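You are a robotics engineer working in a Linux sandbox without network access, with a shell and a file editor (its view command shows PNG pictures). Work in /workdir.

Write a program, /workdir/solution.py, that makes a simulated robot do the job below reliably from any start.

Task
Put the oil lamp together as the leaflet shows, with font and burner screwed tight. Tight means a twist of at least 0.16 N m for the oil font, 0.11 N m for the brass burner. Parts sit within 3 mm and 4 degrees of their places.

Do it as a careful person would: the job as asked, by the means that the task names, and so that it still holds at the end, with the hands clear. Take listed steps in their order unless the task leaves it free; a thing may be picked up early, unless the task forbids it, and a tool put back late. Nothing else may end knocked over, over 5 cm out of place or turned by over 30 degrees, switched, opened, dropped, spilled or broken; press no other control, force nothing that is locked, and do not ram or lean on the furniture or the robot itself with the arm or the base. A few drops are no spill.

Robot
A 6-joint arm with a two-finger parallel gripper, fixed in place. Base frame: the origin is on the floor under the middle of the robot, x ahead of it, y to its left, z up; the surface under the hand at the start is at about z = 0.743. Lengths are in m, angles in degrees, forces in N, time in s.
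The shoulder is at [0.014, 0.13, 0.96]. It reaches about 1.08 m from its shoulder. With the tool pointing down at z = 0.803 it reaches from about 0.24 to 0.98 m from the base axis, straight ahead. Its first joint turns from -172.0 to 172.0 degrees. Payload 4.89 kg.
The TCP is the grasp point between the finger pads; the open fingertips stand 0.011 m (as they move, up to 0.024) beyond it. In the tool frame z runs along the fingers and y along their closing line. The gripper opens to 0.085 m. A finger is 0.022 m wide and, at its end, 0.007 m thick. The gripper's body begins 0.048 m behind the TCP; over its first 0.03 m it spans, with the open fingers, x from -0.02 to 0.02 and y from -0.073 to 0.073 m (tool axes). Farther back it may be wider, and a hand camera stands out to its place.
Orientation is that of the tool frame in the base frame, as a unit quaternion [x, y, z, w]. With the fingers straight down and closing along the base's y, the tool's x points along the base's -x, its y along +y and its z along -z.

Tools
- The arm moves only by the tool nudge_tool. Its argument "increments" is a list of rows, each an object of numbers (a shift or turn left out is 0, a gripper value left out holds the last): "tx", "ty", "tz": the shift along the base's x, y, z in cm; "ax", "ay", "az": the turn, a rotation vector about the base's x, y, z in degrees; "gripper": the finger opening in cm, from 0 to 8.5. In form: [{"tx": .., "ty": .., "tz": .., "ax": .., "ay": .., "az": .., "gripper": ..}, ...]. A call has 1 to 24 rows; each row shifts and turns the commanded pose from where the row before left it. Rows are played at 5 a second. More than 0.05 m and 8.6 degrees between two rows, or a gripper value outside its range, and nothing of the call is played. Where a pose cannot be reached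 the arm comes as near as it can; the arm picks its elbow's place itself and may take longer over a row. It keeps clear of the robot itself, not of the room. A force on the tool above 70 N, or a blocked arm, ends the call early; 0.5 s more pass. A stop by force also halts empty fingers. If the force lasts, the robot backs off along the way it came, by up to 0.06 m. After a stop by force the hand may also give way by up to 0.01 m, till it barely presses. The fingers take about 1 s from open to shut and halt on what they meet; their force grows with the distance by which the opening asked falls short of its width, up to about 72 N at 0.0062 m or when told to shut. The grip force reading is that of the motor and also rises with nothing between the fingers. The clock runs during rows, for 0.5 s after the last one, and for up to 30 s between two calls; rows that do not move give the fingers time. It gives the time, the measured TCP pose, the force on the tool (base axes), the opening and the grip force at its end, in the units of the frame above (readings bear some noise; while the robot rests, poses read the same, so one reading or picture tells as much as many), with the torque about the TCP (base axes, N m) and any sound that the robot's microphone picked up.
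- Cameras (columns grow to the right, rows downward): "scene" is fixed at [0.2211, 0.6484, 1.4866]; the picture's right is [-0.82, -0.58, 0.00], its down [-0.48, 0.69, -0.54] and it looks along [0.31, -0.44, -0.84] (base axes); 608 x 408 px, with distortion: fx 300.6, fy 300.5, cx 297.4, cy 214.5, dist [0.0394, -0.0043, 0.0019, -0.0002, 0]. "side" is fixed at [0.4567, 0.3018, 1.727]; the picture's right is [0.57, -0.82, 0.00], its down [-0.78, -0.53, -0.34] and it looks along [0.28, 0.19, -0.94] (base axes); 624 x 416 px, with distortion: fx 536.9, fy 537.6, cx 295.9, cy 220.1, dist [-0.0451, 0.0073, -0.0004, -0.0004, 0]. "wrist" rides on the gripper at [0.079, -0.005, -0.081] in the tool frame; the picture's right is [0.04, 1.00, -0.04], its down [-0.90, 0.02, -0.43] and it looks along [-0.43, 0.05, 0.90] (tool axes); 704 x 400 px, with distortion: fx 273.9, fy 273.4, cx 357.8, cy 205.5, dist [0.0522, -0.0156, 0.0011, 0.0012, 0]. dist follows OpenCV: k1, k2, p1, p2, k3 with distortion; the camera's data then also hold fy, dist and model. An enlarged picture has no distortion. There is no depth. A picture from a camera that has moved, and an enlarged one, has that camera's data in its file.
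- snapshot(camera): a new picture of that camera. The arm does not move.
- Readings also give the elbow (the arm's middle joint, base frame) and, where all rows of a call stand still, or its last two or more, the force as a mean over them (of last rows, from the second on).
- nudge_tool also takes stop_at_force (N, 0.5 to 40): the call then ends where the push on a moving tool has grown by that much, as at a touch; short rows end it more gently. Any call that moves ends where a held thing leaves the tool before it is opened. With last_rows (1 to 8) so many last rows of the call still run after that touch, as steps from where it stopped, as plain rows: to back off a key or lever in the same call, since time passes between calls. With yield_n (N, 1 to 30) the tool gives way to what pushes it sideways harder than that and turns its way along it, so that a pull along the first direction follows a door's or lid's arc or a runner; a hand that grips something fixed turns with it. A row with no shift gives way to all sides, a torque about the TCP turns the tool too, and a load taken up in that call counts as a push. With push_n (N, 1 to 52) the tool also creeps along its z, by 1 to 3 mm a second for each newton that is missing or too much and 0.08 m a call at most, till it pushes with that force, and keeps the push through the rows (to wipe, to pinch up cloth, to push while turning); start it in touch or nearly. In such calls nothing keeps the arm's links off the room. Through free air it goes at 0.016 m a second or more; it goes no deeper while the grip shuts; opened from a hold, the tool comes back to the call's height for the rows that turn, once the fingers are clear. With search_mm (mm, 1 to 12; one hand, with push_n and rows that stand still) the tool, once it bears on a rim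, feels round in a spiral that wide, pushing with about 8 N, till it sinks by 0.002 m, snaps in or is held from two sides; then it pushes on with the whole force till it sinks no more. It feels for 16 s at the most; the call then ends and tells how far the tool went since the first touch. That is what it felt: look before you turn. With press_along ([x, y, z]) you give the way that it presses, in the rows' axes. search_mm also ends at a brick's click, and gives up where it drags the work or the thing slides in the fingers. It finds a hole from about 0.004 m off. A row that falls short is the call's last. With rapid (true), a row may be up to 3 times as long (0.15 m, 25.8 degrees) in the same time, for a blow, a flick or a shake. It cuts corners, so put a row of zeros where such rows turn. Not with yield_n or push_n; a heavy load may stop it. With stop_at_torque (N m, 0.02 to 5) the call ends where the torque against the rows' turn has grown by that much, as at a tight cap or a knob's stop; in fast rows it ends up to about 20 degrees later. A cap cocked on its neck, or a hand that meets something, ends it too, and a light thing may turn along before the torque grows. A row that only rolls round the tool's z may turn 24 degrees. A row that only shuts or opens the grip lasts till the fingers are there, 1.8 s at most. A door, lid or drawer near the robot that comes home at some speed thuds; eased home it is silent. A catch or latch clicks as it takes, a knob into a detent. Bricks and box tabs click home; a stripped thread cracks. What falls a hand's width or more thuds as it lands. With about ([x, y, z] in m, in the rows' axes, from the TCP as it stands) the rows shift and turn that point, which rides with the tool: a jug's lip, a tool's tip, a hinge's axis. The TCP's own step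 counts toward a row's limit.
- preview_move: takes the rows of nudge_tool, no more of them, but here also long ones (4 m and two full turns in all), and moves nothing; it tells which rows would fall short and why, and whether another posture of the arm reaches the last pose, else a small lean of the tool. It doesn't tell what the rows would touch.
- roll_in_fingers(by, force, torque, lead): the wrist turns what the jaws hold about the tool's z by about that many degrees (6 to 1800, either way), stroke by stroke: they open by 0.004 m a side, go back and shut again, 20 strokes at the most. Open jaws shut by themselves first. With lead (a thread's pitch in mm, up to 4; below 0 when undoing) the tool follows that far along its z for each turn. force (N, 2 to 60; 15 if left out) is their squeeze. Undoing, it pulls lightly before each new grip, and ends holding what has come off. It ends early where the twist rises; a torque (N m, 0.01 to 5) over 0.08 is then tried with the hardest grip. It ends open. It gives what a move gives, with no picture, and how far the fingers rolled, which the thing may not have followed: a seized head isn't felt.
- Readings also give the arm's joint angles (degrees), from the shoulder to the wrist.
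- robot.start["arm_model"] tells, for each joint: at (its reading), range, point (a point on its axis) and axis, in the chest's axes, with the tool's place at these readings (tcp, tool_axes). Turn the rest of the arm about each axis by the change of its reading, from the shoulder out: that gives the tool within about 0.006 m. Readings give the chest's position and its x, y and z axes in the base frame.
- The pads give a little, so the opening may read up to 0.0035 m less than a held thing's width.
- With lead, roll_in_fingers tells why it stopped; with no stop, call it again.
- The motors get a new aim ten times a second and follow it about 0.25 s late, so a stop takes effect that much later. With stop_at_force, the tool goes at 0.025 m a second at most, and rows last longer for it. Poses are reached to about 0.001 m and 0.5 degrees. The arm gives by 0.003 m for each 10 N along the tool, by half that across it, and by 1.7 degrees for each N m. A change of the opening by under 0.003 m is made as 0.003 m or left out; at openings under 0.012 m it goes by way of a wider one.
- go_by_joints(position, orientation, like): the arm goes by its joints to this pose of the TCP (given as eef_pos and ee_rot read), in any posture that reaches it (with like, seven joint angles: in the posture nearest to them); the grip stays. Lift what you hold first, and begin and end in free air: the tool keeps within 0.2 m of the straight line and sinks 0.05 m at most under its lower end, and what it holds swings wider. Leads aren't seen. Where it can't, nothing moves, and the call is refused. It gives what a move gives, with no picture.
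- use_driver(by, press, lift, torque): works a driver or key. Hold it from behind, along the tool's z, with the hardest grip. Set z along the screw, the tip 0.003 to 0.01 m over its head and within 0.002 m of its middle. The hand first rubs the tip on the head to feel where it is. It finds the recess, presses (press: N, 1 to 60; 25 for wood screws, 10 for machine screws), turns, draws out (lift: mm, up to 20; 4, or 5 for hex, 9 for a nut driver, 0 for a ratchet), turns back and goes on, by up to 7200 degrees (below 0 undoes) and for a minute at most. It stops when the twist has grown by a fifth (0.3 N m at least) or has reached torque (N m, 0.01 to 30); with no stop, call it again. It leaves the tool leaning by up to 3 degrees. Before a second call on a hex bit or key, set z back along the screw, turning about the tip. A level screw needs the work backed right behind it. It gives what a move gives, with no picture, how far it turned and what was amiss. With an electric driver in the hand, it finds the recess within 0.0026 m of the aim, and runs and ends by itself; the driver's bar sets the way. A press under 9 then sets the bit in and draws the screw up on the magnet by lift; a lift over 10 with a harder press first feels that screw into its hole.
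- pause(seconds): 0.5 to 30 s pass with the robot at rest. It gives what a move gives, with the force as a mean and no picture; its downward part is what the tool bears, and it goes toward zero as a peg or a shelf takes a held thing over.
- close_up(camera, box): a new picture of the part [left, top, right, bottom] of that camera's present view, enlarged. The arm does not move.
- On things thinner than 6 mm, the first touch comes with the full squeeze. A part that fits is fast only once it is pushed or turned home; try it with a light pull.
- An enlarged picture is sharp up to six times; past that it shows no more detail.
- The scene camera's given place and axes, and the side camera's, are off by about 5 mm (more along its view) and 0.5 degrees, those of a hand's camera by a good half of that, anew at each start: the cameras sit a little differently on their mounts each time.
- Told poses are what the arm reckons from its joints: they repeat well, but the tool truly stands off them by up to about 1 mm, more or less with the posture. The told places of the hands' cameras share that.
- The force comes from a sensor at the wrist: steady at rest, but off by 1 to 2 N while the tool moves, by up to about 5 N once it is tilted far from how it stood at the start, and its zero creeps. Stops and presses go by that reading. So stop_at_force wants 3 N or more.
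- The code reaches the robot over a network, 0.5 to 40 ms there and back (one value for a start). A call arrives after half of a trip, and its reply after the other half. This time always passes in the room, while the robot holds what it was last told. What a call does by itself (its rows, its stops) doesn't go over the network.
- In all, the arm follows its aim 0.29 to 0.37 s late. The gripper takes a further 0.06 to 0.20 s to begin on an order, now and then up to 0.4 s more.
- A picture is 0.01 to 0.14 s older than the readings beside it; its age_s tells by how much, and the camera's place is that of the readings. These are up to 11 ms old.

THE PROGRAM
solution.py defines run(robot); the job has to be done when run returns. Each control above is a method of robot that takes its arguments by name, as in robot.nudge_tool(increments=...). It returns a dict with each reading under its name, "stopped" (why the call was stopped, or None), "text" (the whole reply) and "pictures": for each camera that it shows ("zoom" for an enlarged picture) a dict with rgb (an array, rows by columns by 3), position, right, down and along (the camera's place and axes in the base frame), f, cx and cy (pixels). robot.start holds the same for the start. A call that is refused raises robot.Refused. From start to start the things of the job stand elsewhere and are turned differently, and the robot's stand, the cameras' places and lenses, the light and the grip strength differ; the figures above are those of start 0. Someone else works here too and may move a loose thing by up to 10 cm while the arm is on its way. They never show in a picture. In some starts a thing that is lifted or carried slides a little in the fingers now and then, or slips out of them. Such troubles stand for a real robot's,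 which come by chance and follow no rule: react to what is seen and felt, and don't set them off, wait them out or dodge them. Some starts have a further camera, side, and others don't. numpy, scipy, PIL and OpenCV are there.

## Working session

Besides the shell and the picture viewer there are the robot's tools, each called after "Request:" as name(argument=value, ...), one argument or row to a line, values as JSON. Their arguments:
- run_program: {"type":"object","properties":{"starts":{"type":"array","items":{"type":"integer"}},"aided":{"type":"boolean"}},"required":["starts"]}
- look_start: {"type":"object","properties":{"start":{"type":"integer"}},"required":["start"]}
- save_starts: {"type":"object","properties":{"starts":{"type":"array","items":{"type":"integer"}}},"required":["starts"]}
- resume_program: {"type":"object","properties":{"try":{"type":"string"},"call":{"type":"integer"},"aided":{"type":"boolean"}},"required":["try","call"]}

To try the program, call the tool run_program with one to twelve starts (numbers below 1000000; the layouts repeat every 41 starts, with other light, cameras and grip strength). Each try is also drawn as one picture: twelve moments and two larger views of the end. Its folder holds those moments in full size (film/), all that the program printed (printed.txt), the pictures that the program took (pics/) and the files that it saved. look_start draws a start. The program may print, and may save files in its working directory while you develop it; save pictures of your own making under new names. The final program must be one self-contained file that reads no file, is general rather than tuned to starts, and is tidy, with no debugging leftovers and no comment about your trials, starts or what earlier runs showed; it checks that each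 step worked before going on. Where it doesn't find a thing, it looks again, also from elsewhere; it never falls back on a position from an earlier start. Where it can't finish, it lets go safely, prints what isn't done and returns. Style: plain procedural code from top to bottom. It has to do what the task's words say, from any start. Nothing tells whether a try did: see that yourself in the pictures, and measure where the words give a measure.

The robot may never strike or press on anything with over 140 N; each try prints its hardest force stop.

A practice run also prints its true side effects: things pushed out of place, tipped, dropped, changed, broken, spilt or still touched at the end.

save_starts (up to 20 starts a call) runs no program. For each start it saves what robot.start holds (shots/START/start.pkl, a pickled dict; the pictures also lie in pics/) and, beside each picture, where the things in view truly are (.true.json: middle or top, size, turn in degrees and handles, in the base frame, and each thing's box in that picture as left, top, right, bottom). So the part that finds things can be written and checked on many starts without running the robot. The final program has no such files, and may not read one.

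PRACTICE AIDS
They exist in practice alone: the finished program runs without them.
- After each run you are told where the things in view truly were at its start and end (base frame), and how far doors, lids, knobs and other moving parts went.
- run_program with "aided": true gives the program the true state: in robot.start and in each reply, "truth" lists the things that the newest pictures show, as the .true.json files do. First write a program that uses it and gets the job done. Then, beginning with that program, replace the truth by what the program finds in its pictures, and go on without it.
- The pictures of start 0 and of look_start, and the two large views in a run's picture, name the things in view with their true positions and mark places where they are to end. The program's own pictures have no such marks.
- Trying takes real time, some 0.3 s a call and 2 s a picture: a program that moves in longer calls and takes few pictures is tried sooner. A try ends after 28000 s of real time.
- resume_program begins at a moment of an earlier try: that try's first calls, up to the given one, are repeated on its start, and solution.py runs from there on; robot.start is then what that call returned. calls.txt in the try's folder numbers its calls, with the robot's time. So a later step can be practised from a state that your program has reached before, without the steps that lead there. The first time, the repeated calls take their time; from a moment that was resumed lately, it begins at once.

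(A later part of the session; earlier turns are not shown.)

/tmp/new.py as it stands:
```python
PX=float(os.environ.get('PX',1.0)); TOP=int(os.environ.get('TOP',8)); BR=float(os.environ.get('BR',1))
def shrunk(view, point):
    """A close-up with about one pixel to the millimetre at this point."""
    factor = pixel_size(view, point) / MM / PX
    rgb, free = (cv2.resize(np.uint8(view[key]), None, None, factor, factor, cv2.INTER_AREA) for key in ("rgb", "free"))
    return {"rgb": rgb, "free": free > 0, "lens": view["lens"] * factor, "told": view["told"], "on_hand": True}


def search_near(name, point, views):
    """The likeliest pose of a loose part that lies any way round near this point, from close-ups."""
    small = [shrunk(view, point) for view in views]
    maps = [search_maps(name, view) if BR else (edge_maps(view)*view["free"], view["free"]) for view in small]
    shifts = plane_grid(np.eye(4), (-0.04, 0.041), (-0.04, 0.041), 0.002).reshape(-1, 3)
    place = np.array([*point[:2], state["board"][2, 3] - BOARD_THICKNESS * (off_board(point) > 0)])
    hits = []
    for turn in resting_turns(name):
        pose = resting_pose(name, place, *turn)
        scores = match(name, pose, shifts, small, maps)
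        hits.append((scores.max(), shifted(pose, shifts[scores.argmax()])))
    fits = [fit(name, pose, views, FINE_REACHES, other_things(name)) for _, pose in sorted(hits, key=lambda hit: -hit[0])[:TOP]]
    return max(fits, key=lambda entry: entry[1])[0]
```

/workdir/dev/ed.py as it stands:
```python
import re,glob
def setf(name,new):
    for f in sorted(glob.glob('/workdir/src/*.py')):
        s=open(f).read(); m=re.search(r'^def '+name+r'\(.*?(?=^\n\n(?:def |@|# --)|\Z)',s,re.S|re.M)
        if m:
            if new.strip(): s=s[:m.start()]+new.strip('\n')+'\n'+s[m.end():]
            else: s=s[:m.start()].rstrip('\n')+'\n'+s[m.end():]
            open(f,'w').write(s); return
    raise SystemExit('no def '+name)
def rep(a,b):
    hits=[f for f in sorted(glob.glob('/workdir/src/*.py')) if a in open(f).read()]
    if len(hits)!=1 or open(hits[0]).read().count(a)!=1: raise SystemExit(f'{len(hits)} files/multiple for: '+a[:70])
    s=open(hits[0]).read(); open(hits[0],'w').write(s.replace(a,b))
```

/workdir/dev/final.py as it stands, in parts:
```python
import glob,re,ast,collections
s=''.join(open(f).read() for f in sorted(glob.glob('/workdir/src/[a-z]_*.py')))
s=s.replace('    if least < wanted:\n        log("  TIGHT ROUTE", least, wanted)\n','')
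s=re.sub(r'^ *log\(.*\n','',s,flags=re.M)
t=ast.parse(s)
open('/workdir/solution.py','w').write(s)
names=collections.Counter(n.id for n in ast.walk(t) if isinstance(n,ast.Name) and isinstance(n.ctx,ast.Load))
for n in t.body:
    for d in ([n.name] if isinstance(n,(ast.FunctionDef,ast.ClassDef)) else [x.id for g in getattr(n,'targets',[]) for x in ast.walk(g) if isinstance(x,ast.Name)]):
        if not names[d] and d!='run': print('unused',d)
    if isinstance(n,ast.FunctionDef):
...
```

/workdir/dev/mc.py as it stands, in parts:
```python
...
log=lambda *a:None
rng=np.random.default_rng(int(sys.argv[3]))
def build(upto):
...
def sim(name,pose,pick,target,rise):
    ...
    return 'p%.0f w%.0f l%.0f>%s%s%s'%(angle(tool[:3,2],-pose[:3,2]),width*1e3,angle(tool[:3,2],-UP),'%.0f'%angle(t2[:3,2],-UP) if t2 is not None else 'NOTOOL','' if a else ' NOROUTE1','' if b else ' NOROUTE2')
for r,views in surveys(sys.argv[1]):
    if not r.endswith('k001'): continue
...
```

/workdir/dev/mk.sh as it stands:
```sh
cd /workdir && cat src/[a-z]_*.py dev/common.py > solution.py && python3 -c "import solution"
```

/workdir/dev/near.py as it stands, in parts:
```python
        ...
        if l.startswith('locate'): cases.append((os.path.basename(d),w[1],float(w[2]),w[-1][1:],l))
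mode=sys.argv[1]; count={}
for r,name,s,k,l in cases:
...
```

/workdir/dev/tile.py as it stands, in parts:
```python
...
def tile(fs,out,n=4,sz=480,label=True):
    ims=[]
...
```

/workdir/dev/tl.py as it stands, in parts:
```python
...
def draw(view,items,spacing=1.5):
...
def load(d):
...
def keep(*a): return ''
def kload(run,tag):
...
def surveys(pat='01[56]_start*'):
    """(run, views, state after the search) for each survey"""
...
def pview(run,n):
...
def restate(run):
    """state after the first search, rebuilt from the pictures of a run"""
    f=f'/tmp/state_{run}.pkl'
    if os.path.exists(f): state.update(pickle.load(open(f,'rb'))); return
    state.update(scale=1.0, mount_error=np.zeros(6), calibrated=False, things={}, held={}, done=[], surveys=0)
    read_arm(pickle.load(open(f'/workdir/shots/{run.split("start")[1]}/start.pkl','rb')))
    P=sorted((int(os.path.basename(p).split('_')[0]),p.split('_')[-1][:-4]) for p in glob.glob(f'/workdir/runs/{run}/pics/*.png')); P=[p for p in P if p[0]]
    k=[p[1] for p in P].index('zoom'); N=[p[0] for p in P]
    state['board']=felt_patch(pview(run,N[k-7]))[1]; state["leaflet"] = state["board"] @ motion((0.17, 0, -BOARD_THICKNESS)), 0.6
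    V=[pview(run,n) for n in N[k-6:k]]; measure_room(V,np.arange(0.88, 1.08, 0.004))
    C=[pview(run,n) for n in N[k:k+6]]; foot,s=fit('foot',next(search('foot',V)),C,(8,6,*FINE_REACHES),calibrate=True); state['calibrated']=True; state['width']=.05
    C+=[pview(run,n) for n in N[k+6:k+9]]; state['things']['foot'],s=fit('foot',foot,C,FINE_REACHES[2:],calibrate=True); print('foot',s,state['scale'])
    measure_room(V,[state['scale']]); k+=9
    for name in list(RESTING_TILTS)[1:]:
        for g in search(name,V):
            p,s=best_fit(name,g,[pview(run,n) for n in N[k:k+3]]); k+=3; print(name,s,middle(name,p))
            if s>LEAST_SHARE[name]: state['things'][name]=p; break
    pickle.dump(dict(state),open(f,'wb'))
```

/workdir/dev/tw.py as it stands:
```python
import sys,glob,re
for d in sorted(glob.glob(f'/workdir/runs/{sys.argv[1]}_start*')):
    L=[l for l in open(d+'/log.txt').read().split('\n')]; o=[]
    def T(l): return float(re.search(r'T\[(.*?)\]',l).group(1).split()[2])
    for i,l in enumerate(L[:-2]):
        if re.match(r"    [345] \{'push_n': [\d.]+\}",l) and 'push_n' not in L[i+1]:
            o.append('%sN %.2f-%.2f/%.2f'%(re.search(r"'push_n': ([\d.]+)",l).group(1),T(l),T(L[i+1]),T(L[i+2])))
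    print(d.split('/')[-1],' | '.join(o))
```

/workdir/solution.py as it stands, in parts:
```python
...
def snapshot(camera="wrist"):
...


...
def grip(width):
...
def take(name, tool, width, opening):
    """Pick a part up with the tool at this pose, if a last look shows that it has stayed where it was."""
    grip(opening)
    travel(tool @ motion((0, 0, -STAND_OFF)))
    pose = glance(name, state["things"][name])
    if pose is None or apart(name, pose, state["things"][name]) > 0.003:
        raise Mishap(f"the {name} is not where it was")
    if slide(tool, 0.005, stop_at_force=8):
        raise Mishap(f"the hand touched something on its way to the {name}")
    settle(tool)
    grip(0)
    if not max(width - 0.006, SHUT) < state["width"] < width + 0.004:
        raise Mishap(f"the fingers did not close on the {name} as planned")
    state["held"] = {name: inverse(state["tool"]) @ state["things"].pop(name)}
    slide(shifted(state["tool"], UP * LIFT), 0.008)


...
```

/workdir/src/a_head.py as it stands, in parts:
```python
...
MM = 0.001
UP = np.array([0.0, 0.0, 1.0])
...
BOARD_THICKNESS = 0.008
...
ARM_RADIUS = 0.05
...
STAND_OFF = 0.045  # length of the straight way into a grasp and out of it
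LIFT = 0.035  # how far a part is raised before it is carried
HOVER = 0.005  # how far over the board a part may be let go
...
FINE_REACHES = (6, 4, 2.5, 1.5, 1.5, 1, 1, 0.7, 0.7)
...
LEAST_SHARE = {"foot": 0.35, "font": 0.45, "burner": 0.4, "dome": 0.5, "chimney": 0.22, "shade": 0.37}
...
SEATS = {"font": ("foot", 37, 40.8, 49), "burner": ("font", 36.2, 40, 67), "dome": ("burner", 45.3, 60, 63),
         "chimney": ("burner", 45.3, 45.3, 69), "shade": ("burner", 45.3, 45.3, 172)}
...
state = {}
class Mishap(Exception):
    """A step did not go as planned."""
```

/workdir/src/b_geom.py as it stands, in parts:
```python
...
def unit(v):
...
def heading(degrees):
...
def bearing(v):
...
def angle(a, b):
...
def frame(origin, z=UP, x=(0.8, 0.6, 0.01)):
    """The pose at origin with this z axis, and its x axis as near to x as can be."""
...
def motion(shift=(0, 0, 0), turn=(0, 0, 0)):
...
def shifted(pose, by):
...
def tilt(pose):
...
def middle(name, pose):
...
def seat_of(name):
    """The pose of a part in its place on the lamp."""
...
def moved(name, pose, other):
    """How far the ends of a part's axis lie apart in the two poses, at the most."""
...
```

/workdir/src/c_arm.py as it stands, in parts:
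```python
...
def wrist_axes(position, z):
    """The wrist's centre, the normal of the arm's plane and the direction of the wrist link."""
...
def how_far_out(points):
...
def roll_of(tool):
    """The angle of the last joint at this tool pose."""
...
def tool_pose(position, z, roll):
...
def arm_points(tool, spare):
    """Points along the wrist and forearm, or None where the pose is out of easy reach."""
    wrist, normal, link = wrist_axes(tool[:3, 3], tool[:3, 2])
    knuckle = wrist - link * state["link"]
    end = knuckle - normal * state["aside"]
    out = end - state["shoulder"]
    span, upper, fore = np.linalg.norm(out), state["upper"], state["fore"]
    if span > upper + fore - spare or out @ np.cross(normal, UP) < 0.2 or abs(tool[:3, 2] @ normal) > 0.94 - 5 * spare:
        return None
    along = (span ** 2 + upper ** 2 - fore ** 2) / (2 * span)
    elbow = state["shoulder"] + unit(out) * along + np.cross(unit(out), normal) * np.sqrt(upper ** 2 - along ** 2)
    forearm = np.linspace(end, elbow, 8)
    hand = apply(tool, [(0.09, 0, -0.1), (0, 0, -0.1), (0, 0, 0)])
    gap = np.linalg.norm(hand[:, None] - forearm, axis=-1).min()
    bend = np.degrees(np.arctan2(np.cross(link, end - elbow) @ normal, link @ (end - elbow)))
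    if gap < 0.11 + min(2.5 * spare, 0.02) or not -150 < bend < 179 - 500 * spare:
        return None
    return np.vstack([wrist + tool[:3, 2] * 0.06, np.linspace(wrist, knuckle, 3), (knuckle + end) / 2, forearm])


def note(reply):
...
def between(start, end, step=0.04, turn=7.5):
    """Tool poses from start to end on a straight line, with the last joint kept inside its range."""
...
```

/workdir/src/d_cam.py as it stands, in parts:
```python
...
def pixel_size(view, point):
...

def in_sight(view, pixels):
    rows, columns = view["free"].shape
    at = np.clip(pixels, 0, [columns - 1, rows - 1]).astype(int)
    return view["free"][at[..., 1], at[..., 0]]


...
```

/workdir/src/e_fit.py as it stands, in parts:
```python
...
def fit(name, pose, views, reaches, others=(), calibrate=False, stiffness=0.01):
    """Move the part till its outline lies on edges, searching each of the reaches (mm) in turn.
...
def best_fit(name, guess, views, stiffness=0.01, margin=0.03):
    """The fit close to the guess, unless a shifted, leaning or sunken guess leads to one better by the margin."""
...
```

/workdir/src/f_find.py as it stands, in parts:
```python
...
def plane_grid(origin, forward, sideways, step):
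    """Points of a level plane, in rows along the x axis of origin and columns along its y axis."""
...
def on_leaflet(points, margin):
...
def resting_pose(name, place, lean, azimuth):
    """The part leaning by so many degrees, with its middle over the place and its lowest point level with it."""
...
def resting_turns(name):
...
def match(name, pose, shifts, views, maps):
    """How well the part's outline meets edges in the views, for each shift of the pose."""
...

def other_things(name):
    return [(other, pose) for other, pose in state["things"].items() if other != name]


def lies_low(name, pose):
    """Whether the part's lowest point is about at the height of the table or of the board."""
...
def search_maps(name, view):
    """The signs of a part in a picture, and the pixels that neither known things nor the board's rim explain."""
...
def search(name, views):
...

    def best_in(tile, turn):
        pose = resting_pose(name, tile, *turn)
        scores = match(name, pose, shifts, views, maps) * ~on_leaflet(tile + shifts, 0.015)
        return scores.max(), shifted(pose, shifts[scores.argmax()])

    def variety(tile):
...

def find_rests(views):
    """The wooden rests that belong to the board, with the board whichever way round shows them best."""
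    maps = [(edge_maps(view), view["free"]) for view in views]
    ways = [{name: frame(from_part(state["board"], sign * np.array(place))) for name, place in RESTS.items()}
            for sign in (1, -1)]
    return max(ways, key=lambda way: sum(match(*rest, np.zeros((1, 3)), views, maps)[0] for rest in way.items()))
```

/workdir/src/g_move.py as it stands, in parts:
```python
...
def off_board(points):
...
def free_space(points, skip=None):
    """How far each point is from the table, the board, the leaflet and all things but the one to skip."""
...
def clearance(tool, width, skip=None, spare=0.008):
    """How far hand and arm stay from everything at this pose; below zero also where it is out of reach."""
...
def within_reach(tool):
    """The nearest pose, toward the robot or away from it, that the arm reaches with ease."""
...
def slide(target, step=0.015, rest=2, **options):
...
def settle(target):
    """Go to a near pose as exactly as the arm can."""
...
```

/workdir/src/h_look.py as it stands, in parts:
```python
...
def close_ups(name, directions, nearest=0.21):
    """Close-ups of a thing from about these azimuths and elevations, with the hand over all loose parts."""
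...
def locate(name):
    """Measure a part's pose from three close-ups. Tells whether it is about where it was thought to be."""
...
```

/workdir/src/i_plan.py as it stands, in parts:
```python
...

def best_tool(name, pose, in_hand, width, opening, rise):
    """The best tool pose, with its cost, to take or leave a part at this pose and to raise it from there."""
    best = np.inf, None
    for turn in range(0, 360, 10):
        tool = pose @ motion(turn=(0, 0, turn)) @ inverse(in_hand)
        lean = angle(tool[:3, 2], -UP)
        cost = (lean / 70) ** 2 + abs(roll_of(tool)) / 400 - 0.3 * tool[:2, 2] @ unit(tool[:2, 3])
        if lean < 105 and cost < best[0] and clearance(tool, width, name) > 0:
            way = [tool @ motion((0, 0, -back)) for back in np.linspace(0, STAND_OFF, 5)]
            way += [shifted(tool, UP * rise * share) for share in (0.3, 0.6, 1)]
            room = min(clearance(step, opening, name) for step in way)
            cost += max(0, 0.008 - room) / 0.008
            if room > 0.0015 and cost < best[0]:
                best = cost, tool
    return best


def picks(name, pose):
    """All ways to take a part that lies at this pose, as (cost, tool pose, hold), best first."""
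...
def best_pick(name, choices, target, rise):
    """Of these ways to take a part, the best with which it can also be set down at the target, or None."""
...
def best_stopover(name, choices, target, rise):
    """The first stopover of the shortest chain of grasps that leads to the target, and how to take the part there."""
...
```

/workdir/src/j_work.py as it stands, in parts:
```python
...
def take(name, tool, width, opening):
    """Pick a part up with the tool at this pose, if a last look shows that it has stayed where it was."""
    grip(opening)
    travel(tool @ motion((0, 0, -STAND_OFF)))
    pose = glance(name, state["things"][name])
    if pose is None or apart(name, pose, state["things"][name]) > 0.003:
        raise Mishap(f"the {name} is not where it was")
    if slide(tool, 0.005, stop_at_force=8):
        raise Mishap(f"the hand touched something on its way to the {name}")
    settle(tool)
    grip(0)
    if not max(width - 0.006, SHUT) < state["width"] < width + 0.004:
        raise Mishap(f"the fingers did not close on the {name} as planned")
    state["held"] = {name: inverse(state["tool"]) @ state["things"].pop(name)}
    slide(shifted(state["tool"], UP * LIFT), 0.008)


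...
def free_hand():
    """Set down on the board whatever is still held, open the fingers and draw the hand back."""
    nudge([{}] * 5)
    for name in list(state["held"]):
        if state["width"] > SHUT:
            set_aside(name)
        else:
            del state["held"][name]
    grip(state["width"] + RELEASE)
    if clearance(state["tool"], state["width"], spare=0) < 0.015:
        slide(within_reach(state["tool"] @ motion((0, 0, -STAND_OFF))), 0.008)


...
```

```bash
cd /workdir && sed -i "s/^mode=sys.argv\[1\]; count={}/mode=sys.argv[1]; count={}; cases=[c for c in cases if mode=='true' or c[0]>'016_start37']/" dev/near.py && cat > /tmp/d8.py <<'E'
exec(open('/workdir/dev/tl.py').read())
exec(open('/tmp/new.py').read())
ims=[]
for k in 6,36:
    name,V=kload('016_start3',k); p,s=best_fit(name,search_near(name,middle(name,state['things'][name]),V),V); print(s,middle(name,p),state['board'][2,3]); ims+=[draw(v,[(name,p)]) for v in V]
tile(ims,'/tmp/a.png',3,420)
E
python3 /tmp/d8.py;  OMP_NUM_THREADS=1 timeout 500 python3 dev/near.py false burner,dome,font,chimney,shade,foot 8
```

```text
0.6217886546813758 [0.7917 0.3932 0.7524] 0.75
0.3408225283169292 [0.643  0.7197 0.7982] 0.75
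 016_start6 006 dome was 0.34 t8 now 0.33 t0 moved 3 low 1  1s
 016_start7 005 burner was 0.13 t51 now 0.22 t39 moved 87 low 1  3s
 017_start10 006 dome was 0.33 t6 now 0.33 t0 moved 7 low 1  1s
 017_start11 006 dome was 0.36 t6 now 0.36 t1 moved 3 low 1  1s
 017_start12 006 dome was 0.31 t8 now 0.32 t1 moved 5 low 1  1s
 017_start17 006 dome was 0.36 t6 now 0.32 t11 moved 3 low 1  1s
 017_start28 006 dome was 0.36 t9 now 0.35 t1 moved 5 low 1  1s
 018_start16 018 burner was 0.03 t0 now 0.13 t108 moved 54 low 1  3s
 018_start20 004 font was 0.41 t176 now 0.66 t0 moved 68 low 1  2s
 018_start20 013 font was 0.08 t0 now 0.66 t0 moved 30 low 1  2s
 018_start22 006 dome was 0.35 t6 now 0.84 t0 moved 38 low 1  1s
 018_start22 007 dome was 0.42 t86 now 0.37 t78 moved 47 low 0  1s
 018_start22 008 dome was 0.26 t94 now 0.34 t85 moved 35 low 0  1s
 018_start28 006 dome was 0.37 t7 now 0.35 t1 moved 4 low 1  1s
 018_start28 013 font was 0.06 t0 now 0.20 t130 moved 81 low 1  2s
 019_start64 006 dome was 0.34 t7 now 0.32 t1 moved 4 low 1  1s
 019_start64 007 dome was 0.27 t85 now 0.32 t92 moved 60 low 0  1s
 019_start64 008 dome was 0.21 t95 now 0.43 t92 moved 66 low 1  1s
 019_start64 027 dome was 0.10 t80 now 0.62 t139 moved 67 low 1  1s
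 019_start64 031 dome was 0.36 t5 now 0.32 t0 moved 4 low 1  1s
 019_start66 006 dome was 0.34 t7 now 0.40 t96 moved 64 low 1  1s
 019_start66 008 chimney was 0.11 t94 now 0.13 t92 moved 167 low 1  2s
 019_start66 009 chimney was 0.07 t179 now 0.17 t89 moved 122 low 0  1s
 019_start72 024 dome was 0.07 t20 now 0.45 t77 moved 60 low 0  1s
 019_start73 024 dome was 0.01 t0 now 0.92 t0 moved 52 low 1  1s
 019_start75 012 font was 0.05 t0 now 0.10 t136 moved 89 low 1  2s
 020_start52 006 dome was 0.33 t1 now 0.33 t9 moved 4 low 1  1s
 020_start62 007 chimney was 0.06 t92 now 0.13 t97 moved 48 low 1  2s
 020_start69 006 dome was 0.31 t9 now 0.32 t2 moved 4 low 1  1s
 020_start80 006 dome was 0.38 t4 now 0.33 t1 moved 5 low 1  1s
 022_start7200 006 dome was 0.33 t4 now 0.33 t11 moved 4 low 1  1s
 022_start7200 007 dome was 0.29 t99 now 0.80 t0 moved 21 low 1  1s
 022_start7200 008 dome was 0.28 t85 now 0.28 t91 moved 32 low 1  1s
 022_start7200 010 chimney was 0.04 t179 now 0.13 t93 moved 100 low 1  1s
```

View /tmp/a.png

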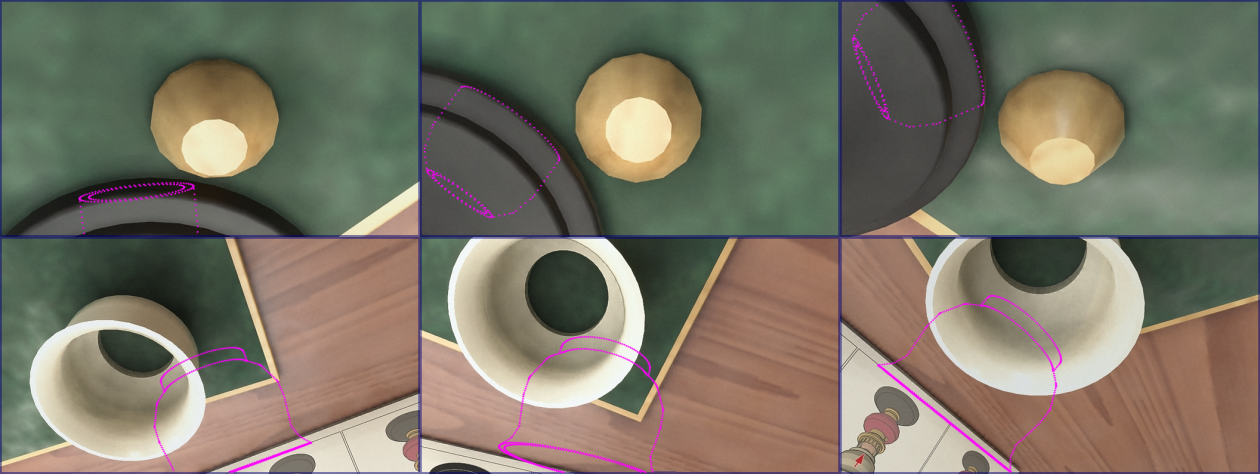

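```bash
cd /workdir && rm /tmp/new.py && cat > /tmp/e.py <<'E'
exec(open('/workdir/dev/ed.py').read())
rep('''def in_sight(view, pixels):''','''def shrunk(view, point):
    """A close-up brought down to one pixel for each millimetre at this point."""
    factor = pixel_size(view, point) / MM
    rgb, free = (cv2.resize(np.uint8(view[key]), None, None, factor, factor, cv2.INTER_AREA) for key in ("rgb", "free"))
    return {"rgb": rgb, "free": free > 0, "lens": view["lens"] * factor, "told": view["told"], "on_hand": True}


def in_sight(view, pixels):''')
rep('''def find_rests(views):''','''def search_near(name, point, views):
    """The pose of a loose part that lies any way round within a few cm of the point in close-ups, or None."""
    small = [shrunk(view, point) for view in views]
    maps = [search_maps(name, view) for view in small]
    shifts = plane_grid(np.eye(4), (-0.04, 0.041), (-0.04, 0.041), 0.002).reshape(-1, 3)
    place = np.array([*point[:2], state["board"][2, 3] - BOARD_THICKNESS * (off_board(point) > 0)])
    hits = []
    for turn in resting_turns(name):
        pose = resting_pose(name, place, *turn)
        scores = match(name, pose, shifts, small, maps)
        hits.append((scores.max(), shifted(pose, shifts[scores.argmax()])))
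    hits.sort(key=lambda hit: -hit[0])
    fits = [fit(name, guess, views, FINE_REACHES, other_things(name)) for _, guess in hits[:8]]
    pose, share = max(fits, key=lambda entry: entry[1])
    plain = match(name, pose, np.zeros((1, 3)), small, maps)[0] > 0.07
    log("  near", name, round(share, 2), match(name, pose, np.zeros((1, 3)), small, maps)[0].round(2), lies_low(name, pose))
    return pose if plain and share > LEAST_SHARE[name] and lies_low(name, pose) else None


def find_rests(views):''')
E
python3 /tmp/e.py; sed -n 38,100p src/h_look.py
cat > dev/near.py <<'E'
exec(open('/workdir/dev/tl.py').read())
last=[]
log=lambda *a:last.append(a)
rng=np.random.default_rng(2); cases=[]
for d in sorted(glob.glob('/workdir/runs/01[6-9]_*')+glob.glob('/workdir/runs/02[02]_*')):
    for l in open(d+'/log.txt'):
        w=l.split()
        if l.startswith('locate'): cases.append((os.path.basename(d),w[1],float(w[2]),w[-1][1:],l))
mode=sys.argv[1]; count={}
for r,name,s,k,l in cases:
    if (s>LEAST_SHARE[name])!=(mode=='true') or (mode!='true' and r in('016_start28','016_start37') and int(k)>34): continue
    _,V=kload(r,k); g=state['things'][name]
    if not V: continue
    if mode=='true':
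        g,s=fit(name,g,V,FINE_REACHES,other_things(name))
        key=name,int((tilt(g)+10)//30); 
        if s<LEAST_SHARE[name] or not lies_low(name,g) or count.get(key,0)>=6: continue
        count[key]=count.get(key,0)+1
    p=search_near(name,middle(name,g)+heading(rng.uniform(0,360))*.02*(mode=='true'),V)
    print('%s%s %.2f/%.2f%s'%('' if mode=='true' or p is None else r[9:]+':'+k+' ',name[:2],last[-1][2],last[-1][3],'-' if p is None else '+' if moved(name,p,g)<.003 else '*'),end=' | ',flush=True)
E
(OMP_NUM_THREADS=1 python3 dev/near.py false > /tmp/n0.txt 2>&1 &) ; OMP_NUM_THREADS=1 timeout 560 python3 dev/near.py true; echo; echo ======; cat /tmp/n0.txt
```

```text
        views.append(snapshot())
    return views


def close_ups(name, directions, nearest=0.21):
    """Close-ups of a thing from about these azimuths and elevations, with the hand over all loose parts."""
    point, views = middle(name, state["things"][name]), []
    options = sorted(itertools.product(np.arange(nearest, 0.52, 0.03), (0, -8, 8, -16, -24), (0, -70, 70, -140, 140)),
                     key=lambda option: option[0] / 0.05 + abs(option[1]) / 8 + abs(option[2]) / 50)
    for azimuth, elevation in directions:
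        for distance, steeper, spin in options:
            tool = viewpoint(point, distance, bearing(point - state["shoulder"]) + azimuth, elevation + steeper, spin)
            height = apply(tool, hand_points(round(state["width"] / MM)))[:, 2].min() - state["board"][2, 3]
            if height > OVER_LOOSE_PARTS and clearance(tool, state["width"]) > 0.04 and route(tool):
                travel(tool)
                views.append(close_up(point[None], extent(name)[1] * MM + 0.01))
                break
    return views


def calibrate():
    """Find the parts' size and the error of the wrist camera's mount from near and far close-ups all round the foot."""
    views = close_ups("foot", [(-100, 64), (0, 64), (100, 64)])
    views += close_ups("foot", [(70, 65), (0, 45), (-50, 60)], 0.42)
    before = state["scale"], state["mount_error"]
    foot, share = fit("foot", state["things"]["foot"], views, (8, 6, *FINE_REACHES), calibrate=True)
    log("calibrate", round(share, 2), state["scale"], state["mount_error"], foot[:3, 3], len(views))
    if share < LEAST_SHARE["foot"]:
        state["scale"], state["mount_error"] = before
        return False
    state["calibrated"] = True
    grip(0.05)
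    for roll in 120, 0, -120:
        tool = tool_pose(on_axis(foot, 115), -UP, roll)
        if clearance(tool, state["width"]) > 0.02:
            travel(tool)
            views.append(close_up(part_points("foot", foot), 0.008))
    state["things"]["foot"] = fit("foot", foot, views, FINE_REACHES[2:], calibrate=True)[0]
    log("calibrate", state["scale"], state["mount_error"], state["things"]["foot"][:3, 3], len(views), keep("foot", views))
    return True


def locate(name):
    """Measure a part's pose from three close-ups. Tells whether it is about where it was thought to be."""
    views = close_ups(name, [(-45, 60), (0, 78), (45, 48)])
    pose, share = best_fit(name, state["things"][name], views)
    log("locate", name, round(share, 2), middle(name, pose), "tilt %.1f" % tilt(pose), "moved %.4f" % moved(name, pose, state["things"][name]), len(views), keep(name, views))
    if share > LEAST_SHARE[name]:
        state["things"][name] = pose
    return share > LEAST_SHARE[name]


def find(name, views):
    """Search the pictures for a part, and check the likely places from close by, last of all its place on the lamp."""
    on_lamp = [seat_of(name)] if name in SEATS and SEATS[name][0] in state["things"] else []
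    for pose in itertools.chain(search(name, views), on_lamp):
        state["things"][name] = pose
        if locate(name) if state["calibrated"] else calibrate():
            return
        del state["things"][name]


def measure_room(views, scales):
sh 0.71/0.39+ | fo 0.72/0.43+ | bu 0.69/0.42+ | do 0.89/0.41+ | ch 0.43/0.20+ | fo 0.57/0.37+ | do 0.84/0.37+ | ch 0.42/0.19+ | sh 0.71/0.39+ | bu 0.70/0.42+ | bu 0.58/0.31+ | sh 0.59/0.37+ | fo 0.70/0.43+ | bu 0.62/0.42+ | do 0.80/0.44+ | ch 0.51/0.19+ | sh 0.72/0.40+ | fo 0.68/0.45+ | bu 0.59/0.44+ | do 0.90/0.40+ | ch 0.45/0.25+ | sh 0.70/0.41+ | ch 0.47/0.27+ | sh 0.58/0.39+ | fo 0.67/0.44+ | bu 0.61/0.41+ | do 0.70/0.45+ | ch 0.30/0.22+ | ch 0.41/0.26+ | fo 0.62/0.43+ | do 0.76/0.39+ | ch 0.43/0.23+ | ch 0.39/0.23+ | ch 0.40/0.23+ | fo 0.70/0.44+ | bu 0.69/0.47+ | bu 0.66/0.42+ | bu 0.67/0.44+ | bu 0.65/0.44+ | do 0.89/0.42+ | bu 0.69/0.44+ | do 0.83/0.39+ | bu 0.52/0.36+ | fo 0.54/0.39+ | bu 0.51/0.37+ | bu 0.59/0.44+ | fo 0.45/0.36+ | fo 0.59/0.37+ | bu 0.54/0.40+ | bu 0.49/0.36+ | bu 0.62/0.44+ | ch 0.42/0.25+ | ch 0.44/0.25+ | bu 0.55/0.36+ | do 0.67/0.41+ | do 0.72/0.41+ | do 0.70/0.41+ | do 0.69/0.42+ | do 0.69/0.42+ | do 0.76/0.41+ | bu 0.55/0.33+ | bu 0.62/0.44+ | fo 0.54/0.38+ | fo 0.63/0.42+ | fo 0.67/0.43+ | bu 0.56/0.35+ | fo 0.60/0.36+ | fo 0.60/0.42+ | do 0.84/0.39+ | fo 0.58/0.39+ | fo 0.73/0.42+ | do 0.89/0.40+ | 
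======
do 0.36/0.34- | 11:024 bu 0.65/0.39* | ch 0.12/0.03- | bu 0.16/0.17- | bu 0.20/0.21- | bu 0.21/0.24- | bu 0.20/0.26- | bu 0.17/0.05- | bu 0.21/0.22- | bu 0.22/0.23- | bu 0.21/0.28- | bu 0.19/0.22- | bu 0.19/0.26- | do 0.31/0.06- | do 0.31/0.32- | sh 0.14/0.12- | ch 0.09/0.06- | ch 0.09/0.09- | 37:020 bu 0.69/0.42* | 37:030 bu 0.54/0.30* | 37:033 bu 0.52/0.30* | do 0.33/0.32- | bu 0.17/0.17- | do 0.33/0.30- | do 0.35/0.32- | do 0.32/0.32- | do 0.29/0.31- | do 0.35/0.29- | bu 0.06/0.02- | 20:004 fo 0.66/0.45* | 20:013 fo 0.67/0.43* | 22:006 do 0.84/0.24* | do 0.26/0.19- | do 0.29/0.22- | do 0.35/0.28- | fo 0.20/0.14- | do 0.33/0.32- | do 0.28/0.17- | do 0.29/0.08- | do 0.23/0.11- | do 0.32/0.31- | do 0.39/0.14- | ch 0.13/0.10- | ch 0.12/0.10- | do 0.25/0.02- | 73:024 do 0.93/0.15* | fo 0.09/0.05- | do 0.28/0.33- | ch 0.11/0.07- | do 0.32/0.30- | do 0.33/0.32- | do 0.30/0.33- | 7200:007 do 0.80/0.40* | do 0.28/0.19- | ch 0.13/0.10- | 
```

```bash
cd /workdir && cat > /tmp/e.py <<'E'
exec(open('/workdir/dev/ed.py').read())
rep('''    def best_in(tile, turn):
        pose = resting_pose(name, tile, *turn)
        scores = match(name, pose, shifts, views, maps) * ~on_leaflet(tile + shifts, 0.015)
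        return scores.max(), shifted(pose, shifts[scores.argmax()])
''','''    def best_in(tile, turn):
        return best_shift(name, tile, turn, shifts, views, maps)
''')
rep('''def other_things(name):''','''def best_shift(name, place, turn, shifts, views, maps):
    """The best match, with its pose, of the part resting so turned at these shifts from the place."""
    pose = resting_pose(name, place, *turn)
    scores = match(name, pose, shifts, views, maps) * ~on_leaflet(place + shifts, 0.015)
    return scores.max(), shifted(pose, shifts[scores.argmax()])


def other_things(name):''')
rep('''    hits = []
    for turn in resting_turns(name):
        pose = resting_pose(name, place, *turn)
        scores = match(name, pose, shifts, small, maps)
        hits.append((scores.max(), shifted(pose, shifts[scores.argmax()])))
    hits.sort(key=lambda hit: -hit[0])
''','''    hits = [best_shift(name, place, turn, shifts, small, maps) for turn in resting_turns(name)]
    hits.sort(key=lambda hit: -hit[0])
''')
rep("small, maps)[0] > 0.07","small, maps)[0] > 0.12")
setf('locate','''def locate(name):
    """Measure a part's pose from close-ups, anew if they show it lying otherwise. Tells whether it was found."""
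    things = state["things"]
    for _ in range(2):
        views = close_ups(name, [(-45, 60), (0, 78), (45, 48)])
        pose, share = best_fit(name, things[name], views)
        log("locate", name, round(share, 2), middle(name, pose), "tilt %.1f" % tilt(pose), "moved %.4f" % moved(name, pose, state["things"][name]), len(views), keep(name, views))
        if share > LEAST_SHARE[name]:
            things[name] = pose
            return True
        pose = search_near(name, middle(name, things[name]), views)
        if pose is None:
            break
        things[name] = pose
    return False
''')
rep('''    return np.vstack([wrist + tool[:3, 2] * 0.06, np.linspace(wrist, knuckle, 3), (knuckle + end) / 2, forearm])''',
'''    housings = [wrist + tool[:3, 2] * 0.06, wrist - tool[:3, 2] * 0.06, knuckle - link * 0.04, knuckle - link * 0.08,
                (knuckle + end) / 2, end + unit(end - elbow) * 0.04]
    return np.vstack([housings, np.linspace(wrist, knuckle, 3), forearm])''')
rep('"""Points along the wrist and forearm, or None','"""Points along the forearm and the wrist with its housings, or None')
rep('''    if clearance(state["tool"], state["width"], spare=0) < 0.015:
        slide(within_reach(state["tool"] @ motion((0, 0, -STAND_OFF))), 0.008)
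''','''    way_out = [state["tool"] @ motion((0, 0, -back)) for back in np.linspace(0, STAND_OFF, 5)]
    slide(max(way_out, key=lambda tool: min(clearance(tool, state["width"], spare=0), 0.03)), 0.008)
''')
E
python3 /tmp/e.py; cat > /tmp/d9.py <<'E'
exec(open('/workdir/dev/tl.py').read())
state.update(pickle.load(open('/tmp/s527.pkl','rb'))); T=state['things']; state['width']=.085; name='burner'
note({'ee_rot':[0.659, 0.509, 0.438, -0.339],'eef_pos':[0.6686, 0.3872, 0.7824],'width':.0567}); print(free_space(arm_points(state['tool'],0))-ARM_RADIUS)
base, seat, release, entry = SEATS[name]; size=MM*state['scale']
target=shifted(seat_of(name),UP*(release-seat)*size); rise=(entry - release) * size + 0.014
for P in resting_pose(name,np.array([.7122,.4133,.7435]),116.3,-140),resting_pose(name,np.array([.6878,.3886,.7435]),180,0):
  T[name]=P
  for _ in range(4):
    ch=picks(name,T[name]); pick=best_pick(name,ch,target,rise)
    if pick: print('direct',angle(pick[0][:3,2],-T[name][:3,2]),angle(pick[0][:3,2],-UP),(free_space(arm_points(pick[0],0))-ARM_RADIUS)); break
    st,pick=best_stopover(name,ch,target,rise); print('stage',tilt(st),pick[1:],angle(pick[0][:3,2],-T[name][:3,2])); T[name]=shifted(st,-UP*HOVER)
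E
time python3 /tmp/d9.py
```

```text
[ 0.0587  0.1131  0.0057 -0.0184  0.0298 -0.0082  0.0899  0.0599  0.0298  0.0298  0.0829  0.136   0.1891  0.2423  0.2954  0.3405  0.3936]
direct 69.99999999981226 46.38079163280808 [0.1013 0.1841 0.0561 0.0291 0.0831 0.0461 0.1427 0.1169 0.0831 0.0831 0.135  0.1868 0.2386 0.2824 0.3342 0.386  0.4378]
stage 119.99999999993383 (np.float64(0.02278395560952381), np.float64(0.038783955609523815)) 129.99999999990405
direct 60.000000000001876 60.00387208091975 [0.0628 0.1228 0.0328 0.0133 0.0522 0.0148 0.0928 0.0765 0.0522 0.0522 0.1046 0.157  0.2094 0.2618 0.3062 0.3585 0.4109]
real	0m12.871s
user	0m12.971s
sys	0m0.058s
```

```bash
cd /workdir && cat > /tmp/e.py <<'E'
exec(open('/workdir/dev/ed.py').read())
rep("end + unit(end - elbow) * 0.04]","end + unit(end - elbow) * 0.05]")
rep('''def best_tool(name, pose''','''def failures_like(tool):
    """How many grasps from about this tool pose have failed."""
    return sum(np.linalg.norm((tool - other)[:3, 3]) < 0.02 and abs(tool - other).max() < 0.3
               for other in state["failed_grasps"])


def best_tool(name, pose''')
rep("cost += max(0, 0.008 - room) / 0.008","cost += max(0, 0.008 - room) / 0.008 + failures_like(tool)")
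rep('''    if slide(tool, 0.005, stop_at_force=8):
        raise Mishap(f"the hand touched something on its way to the {name}")
    settle(tool)
''','''    state["failed_grasps"].append(tool)  # it counts as failed till the fingers have the part
    if slide(tool, 0.005, stop_at_force=8):
        raise Mishap(f"the hand touched something on its way to the {name}")
    settle(tool)
''')
rep('''    state["held"] = {name: inverse''','''    state["failed_grasps"].pop()
    state["held"] = {name: inverse''')
rep("                 surveys=0)","                 surveys=0, failed_grasps=[])")
E
python3 /tmp/e.py; echo "state['failed_grasps']=[]" >> dev/tl.py
(OMP_NUM_THREADS=1 timeout 560 python3 dev/mc.py '019_*' burner:55,burner:120,burner:180,font:51,chimney:95,dome:92,dome:180 3 > /tmp/n0.txt 2>&1 &) ; OMP_NUM_THREADS=1 timeout 560 python3 dev/mc.py '020_*' burner:55,burner:120,burner:180,font:132,font:180,shade:180,shade:83,chimney:180 4 > /tmp/n1.txt 2>&1; sleep 5; cat /tmp/n0.txt /tmp/n1.txt | wc -l; grep -h "FAIL\|NO\|Error" /tmp/n0.txt /tmp/n1.txt
```

```text
116
start66 chimney:95 r0.40 az34 0.220 foot 92 direct p30 w35 l65>30 NOROUTE1 NOROUTE2 8s
```

```bash
cd /workdir && grep -c stage /tmp/n0.txt /tmp/n1.txt; cat > /tmp/d10.py <<'E'
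src=open('/workdir/dev/mc.py').read().split('for r,views in')[0].replace('int(sys.argv[3])','1'); exec(src)
r,views=next(surveys('019_start66')); name='chimney'; print(middle(name,state['things'][name]),how_far_out(middle(name,state['things'][name]))); build(name); p0=middle(name,state['things'][name])
base, seat, release, entry = SEATS[name]; size=MM*state['scale']
target=frame(state['things'][base][:3, 3] + UP * release * size); rise=(entry - release) * size + 0.014
for rr in .40,.44,.48:
  for az in range(4,360,30):
    p=state['shoulder']+heading(bearing(p0-state['shoulder']))*rr; p[2]=state['board'][2,3]-.008
    pose=resting_pose(name,p,95,bearing(p)+az); state['things'][name]=pose
    pick=best_pick(name,picks(name,pose),target,rise)
    o=sim(name,pose,pick,target,rise) if pick else 'stage'
    print(rr,az,o,flush=True)
    if 'NO' in o:
        t=shifted(pick[0],UP*LIFT); w,n,l=wrist_axes(t[:3,3],t[:3,2]); print('   z.n',t[:3,2]@n,'link',l,'z',t[:3,2],[round(clearance(s,.04,name,0),2) for s in between(t,within_reach(tool_pose(t[:3,3]+UP*.15,-UP,roll_of(t))),.02,5)])
E
time python3 /tmp/d10.py
```

```text
/tmp/n0.txt:24
/tmp/n1.txt:36
[0.4228 0.3218 0.756 ] 0.48503393096208347
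0.4 4 p30 w35 l65>30
0.4 34 p50 w35 l45>50
0.4 64 p80 w35 l15>80
0.4 94 p50 w35 l45>50
0.4 124 p50 w35 l45>50
0.4 154 p90 w35 l5>90
0.4 184 p90 w35 l5>90
0.4 214 p70 w50 l26>70
0.4 244 p30 w35 l65>30
0.4 274 p30 w35 l65>30
0.4 304 p30 w35 l65>30
0.4 334 p30 w35 l65>30
0.44 4 p40 w35 l55>40
0.44 34 p50 w35 l45>50
0.44 64 p80 w35 l15>80
0.44 94 p50 w35 l45>50
0.44 124 p50 w35 l45>50
0.44 154 p80 w35 l15>80
0.44 184 p90 w35 l5>90
0.44 214 p60 w50 l36>60
0.44 244 p30 w35 l65>30
0.44 274 p30 w35 l65>30
0.44 304 p30 w35 l65>30
0.44 334 p30 w35 l65>30
0.48 4 p40 w35 l55>40
0.48 34 p60 w35 l35>60
0.48 64 p80 w35 l15>80
0.48 94 p50 w35 l45>50
0.48 124 p40 w35 l55>40
0.48 154 p70 w35 l25>70
0.48 184 p60 w50 l35>60
0.48 214 p60 w35 l36>60
0.48 244 p30 w35 l65>30
0.48 274 p30 w35 l65>30
0.48 304 p30 w35 l65>30
0.48 334 p40 w35 l55>40
real	2m23.005s
user	2m23.101s
sys	0m0.068s
```

```bash
cd /workdir && cat > /tmp/e.py <<'E'
exec(open('/workdir/dev/ed.py').read())
rep('''    state["failed_grasps"].append(tool)  # it counts as failed till the fingers have the part
''','')
rep('''    grip(opening)
''','''    state["failed_grasps"].append(tool)  # it counts as failed till the fingers have the part
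    grip(opening)
''')
E
python3 /tmp/e.py; cat dev/common.py; cat > dev/shim.py <<'E'
_run2=run
def run(robot):
    S=dict(robot.pause(seconds=.5)); S['pictures']={c:robot.snapshot(camera=c)['pictures'][c] for c in ('scene','wrist')}
    S['arm_model']={'point':[[0.06, 0.0, 0.0], [0.0138, 0.13, 0.0], [0.0138, 0.13, 0.0], [0.1251, 0.0306, 0.4189], [0.4718, 0.1537, 0.2835], [0.4293, 0.2734, 0.2835], [0.5236, 0.3068, 0.1836]],'axis':[[0.0, 0.0, 1.0], [-0.3347, 0.9423, 0.0], [0.0, 0.0, 0.0], [-0.3347, 0.9423, 0.0], [0.3347, -0.9423, 0.0], [-0.9423, -0.3347, -0.0009], [0.001, -0.0002, -1.0]],'tcp':[0.5238, 0.3068, 0.0416]}
    class R:
        start=S
        def __getattr__(s,k): return getattr(robot,k)
    _run2(R())
E
sh dev/mk.sh; cat dev/shim.py >> solution.py
```

```text
import pickle,os,time
np.set_printoptions(precision=4,suppress=True,linewidth=200)
_n=[0]
def log(*a):
    with open('log.txt','a') as f: print(*a,file=f)
def brief(r):
    extra=[l for l in r['text'].split('\n') if l.split(':')[0] not in ('time_s','eef_pos','ee_rot','ft_force','wrist_torque','width','finger_force','joint angles','elbow','chest position','chest axes','mean force',"joints allow a turn about the tool's z of")]
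    return f"t{r['time_s']:.0f} c{time.process_time():.0f} p{np.array(r['eef_pos'])} F{np.round(r['ft_force'],1)} T{np.round(r['wrist_torque'],3)} w{r['width']:.4f} g{r['finger_force']} j6 {r['joint angles'][-1]} {' '.join(extra)[:150]}"
def slim(v): return {k:v[k] for k in ('lens','told','on_hand','tool')}|{'rgb':cv2.imencode('.png',v['rgb'])[1],'free':np.packbits(v['free'],-1)}
def keep(name,views):
    _n[0]+=1; tag=f'k{_n[0]:03d}'
    pickle.dump(dict(state={k:v for k,v in state.items() if k not in('robot','lens')},name=name,views=[slim(v) for v in views]),open(tag+'.pkl','wb')); return tag
```

Request:
resume_program(
  try="023_start527175",
  call=352,
)

```text
start 527175: the program ran to its end; ended at 1824 s after 447 calls; force stops 0; side effects: none; picture: runs/026_start527175/film.png
truly, at the start (base frame, m): lamp foot middle [0.765, 0.368, 0.765], turned -71.0 degrees; copper flame dome middle [0.856, 0.282, 0.754], turned -143.0 degrees; glass chimney middle [0.981, 0.347, 0.794], turned 125.0 degrees; tulip shade middle [0.693, 0.606, 0.779], turned 9.0 degrees; oil font middle [0.563, 0.533, 0.774], turned 137.0 degrees; brass burner middle [0.773, 0.183, 0.772], turned -42.0 degrees; lamp parts board middle [0.767, 0.413, 0.755], turned -57.0 degrees
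truly, at the end (base frame, m): lamp foot middle [0.767, 0.368, 0.765], turned -81.0 degrees; copper flame dome middle [0.857, 0.282, 0.754], turned -143.0 degrees; glass chimney middle [0.981, 0.347, 0.794], turned 125.0 degrees; tulip shade middle [0.694, 0.606, 0.779], turned 9.0 degrees; oil font middle [0.767, 0.368, 0.808], turned 158.0 degrees; brass burner middle [0.823, 0.225, 0.772], turned 51.0 degrees; lamp parts board middle [0.768, 0.413, 0.755], turned -57.0 degrees; oil lamp leaflet middle [0.906, 0.683, 0.869], turned -53.0 degrees
Stopped, since the foot is nowhere to be seen
Stopped, since the foot is nowhere to be seen
Stopped, since the foot is nowhere to be seen
Stopped, since the foot is nowhere to be seen
Stopped, since the foot is nowhere to be seen
Stopped, since the foot is nowhere to be seen
Stopped, since the foot is nowhere to be seen
Stopped, since the foot is nowhere to be seen
Stopped, since the foot is nowhere to be seen
Stopped, since the foot is nowhere to be seen
Not done: foot, font, burner, dome, chimney, shade
```

```bash
cd /workdir && ls runs | tail -3 && grep "^calibrate" runs/026_start527175/log.txt | cut -c1-140 | head -3; cat > dev/mkshim.py <<'E'
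exec(open('/workdir/dev/tl.py').read())
R='023_start527175'; restate(R); T=state['things']; state['width']=.07
T['font'],s=best_fit('font',seat_of('font'),[pview(R,n) for n in (350,352,354)])
T['foot']=shifted(T['foot'],(T['font']-T['foot'])[:3,3]*[1,1,0]); del T['burner']; state['done']=['foot','font']; state['failed_grasps']=[]
S={k:v for k,v in state.items() if k not in('lens','tool','width')}
open('/workdir/dev/shim.py','w').write(f'''
def read_arm(start):
    state.update(pickle.loads({pickle.dumps(S)!r}))
    note(state['robot'].pause(seconds=.5)); state['lens']=state['robot'].snapshot(camera='wrist')['pictures']['wrist']
''')
E
python3 dev/mkshim.py && sh dev/mk.sh && cat dev/shim.py >> solution.py && python3 -c "import solution"
```

```text
023_start736764
024_start527175
026_start527175
calibrate 0.32 0.9245847913858899 [-0.001  -0.0015 -0.0014 -0.146  -0.0195  0.2396] [0.767  0.3684 0.7448] 6
calibrate 0.05 0.9619728170290933 [-0.0009  0.0008  0.0008  0.9502  0.3257  0.0501] [0.7031 0.6295 0.7339] 6
calibrate 0.06 0.9328688435689401 [ 0.0013  0.0083  0.002   1.2887  0.0865 -0.025 ] [0.7079 0.6246 0.7434] 6
```

Request:
resume_program(
  try="023_start527175",
  call=353,
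)

```text
start 527175: the program ran to its end; ended at 1587 s after 326 calls; force stops 0; side effects: none; picture: runs/027_start527175/film.png
truly, at the start (base frame, m): lamp foot middle [0.765, 0.368, 0.765], turned -71.0 degrees; copper flame dome middle [0.856, 0.282, 0.754], turned -143.0 degrees; glass chimney middle [0.981, 0.347, 0.794], turned 125.0 degrees; tulip shade middle [0.693, 0.606, 0.779], turned 9.0 degrees; oil font middle [0.563, 0.533, 0.774], turned 137.0 degrees; brass burner middle [0.773, 0.183, 0.772], turned -42.0 degrees; lamp parts board middle [0.767, 0.413, 0.755], turned -57.0 degrees
truly, at the end (base frame, m): lamp foot middle [0.767, 0.369, 0.765], turned -81.0 degrees; copper flame dome middle [0.767, 0.369, 0.864], turned -124.0 degrees; glass chimney middle [0.768, 0.369, 0.911], turned 125.0 degrees; tulip shade middle [0.768, 0.368, 0.888], turned -2.0 degrees; oil font middle [0.767, 0.369, 0.808], turned 158.0 degrees; brass burner middle [0.77, 0.367, 0.84], turned 55.0 degrees; lamp parts board middle [0.768, 0.413, 0.755], turned -57.0 degrees; oil lamp leaflet middle [0.906, 0.683, 0.869], turned -53.0 degrees
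Stopped, since the move was stopped in row 9: the held thing left the tool
Stopped, since the move was stopped in row 7: the held thing left the tool
The lamp is put together.
```

```bash
cd /workdir && grep -E "^(plan|stage|MISHAP|  near|down|locate burner)|leant" runs/027_start527175/log.txt | cut -c1-150; python3 dev/tw.py 027
```

```text
locate burner 0.68 [0.826  0.2234 0.7735] tilt 179.1 moved 0.0013 3 k006
plan burner 30 None k007
stage burner 120 [0.6725 0.4331 0.7825] -102
down burner 0 -0.0053 [0.0003 0.    ]
locate burner 0.57 [0.6706 0.4344 0.7773] tilt 118.2 moved 0.0033 3 k011
plan burner 32 ('pitch 60 lean 58 roll 121', (np.float64(0.04871691321385986), np.float64(0.06471691321385986))) k012
MISHAP the move was stopped in row 9: the held thing left the tool k015
locate burner 0.11 [0.7359 0.4954 0.7574] tilt 53.3 moved 0.0017 3 k021
  near burner 0.58 0.36 True
locate burner 0.59 [0.7325 0.4955 0.7774] tilt 115.8 moved 0.0001 3 k022
plan burner 20 None k023
stage burner 55 [0.6724 0.4362 0.7681] 78
down burner 0 -0.0061 [-0.0001  0.0004]
locate burner 0.54 [0.668  0.4374 0.7617] tilt 52.5 moved 0.0088 3 k027
plan burner 34 ('pitch 30 lean 25 roll -66', (np.float64(0.04871691321385986), np.float64(0.06471691321385986))) k028
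down burner 0 0.0020 [-0.0002  0.    ]
locate burner 0.65 [0.7669 0.3687 0.8449] tilt 0.4 moved 0.0004 3 k033
locate burner 0.62 [0.7677 0.3689 0.8402] tilt 0.3 moved 0.0049 3 k034
plan dome 30 ('pitch 0 lean 0 roll 3', (np.float64(0.030563842890824627), np.float64(0.04656384289082463))) k035
down dome 0 -0.0058 [0.0002 0.0004]
plan chimney 34 ('pitch 20 lean 20 roll -4', (np.float64(0.03389808029709641), np.float64(0.04989808029709641))) k040
down chimney 0 0.0000 [0.0001 0.0002]
plan shade 4 ('pitch 26 lean 26 roll 9', (0.004, 0.02)) k045
MISHAP the move was stopped in row 7: the held thing left the tool k047
plan shade 4 ('pitch 26 lean 26 roll -3', (0.004, 0.02)) k051
down shade 0 -0.0004 [ 0.0005 -0.0006]
027_start527175 7.3N 0.40-0.04/0.03
```

```bash
cd /workdir && python3 dev/final.py && python3 -c "import solution" && cp solution.py dev/final_028.py
```

```text
1385 lines
```

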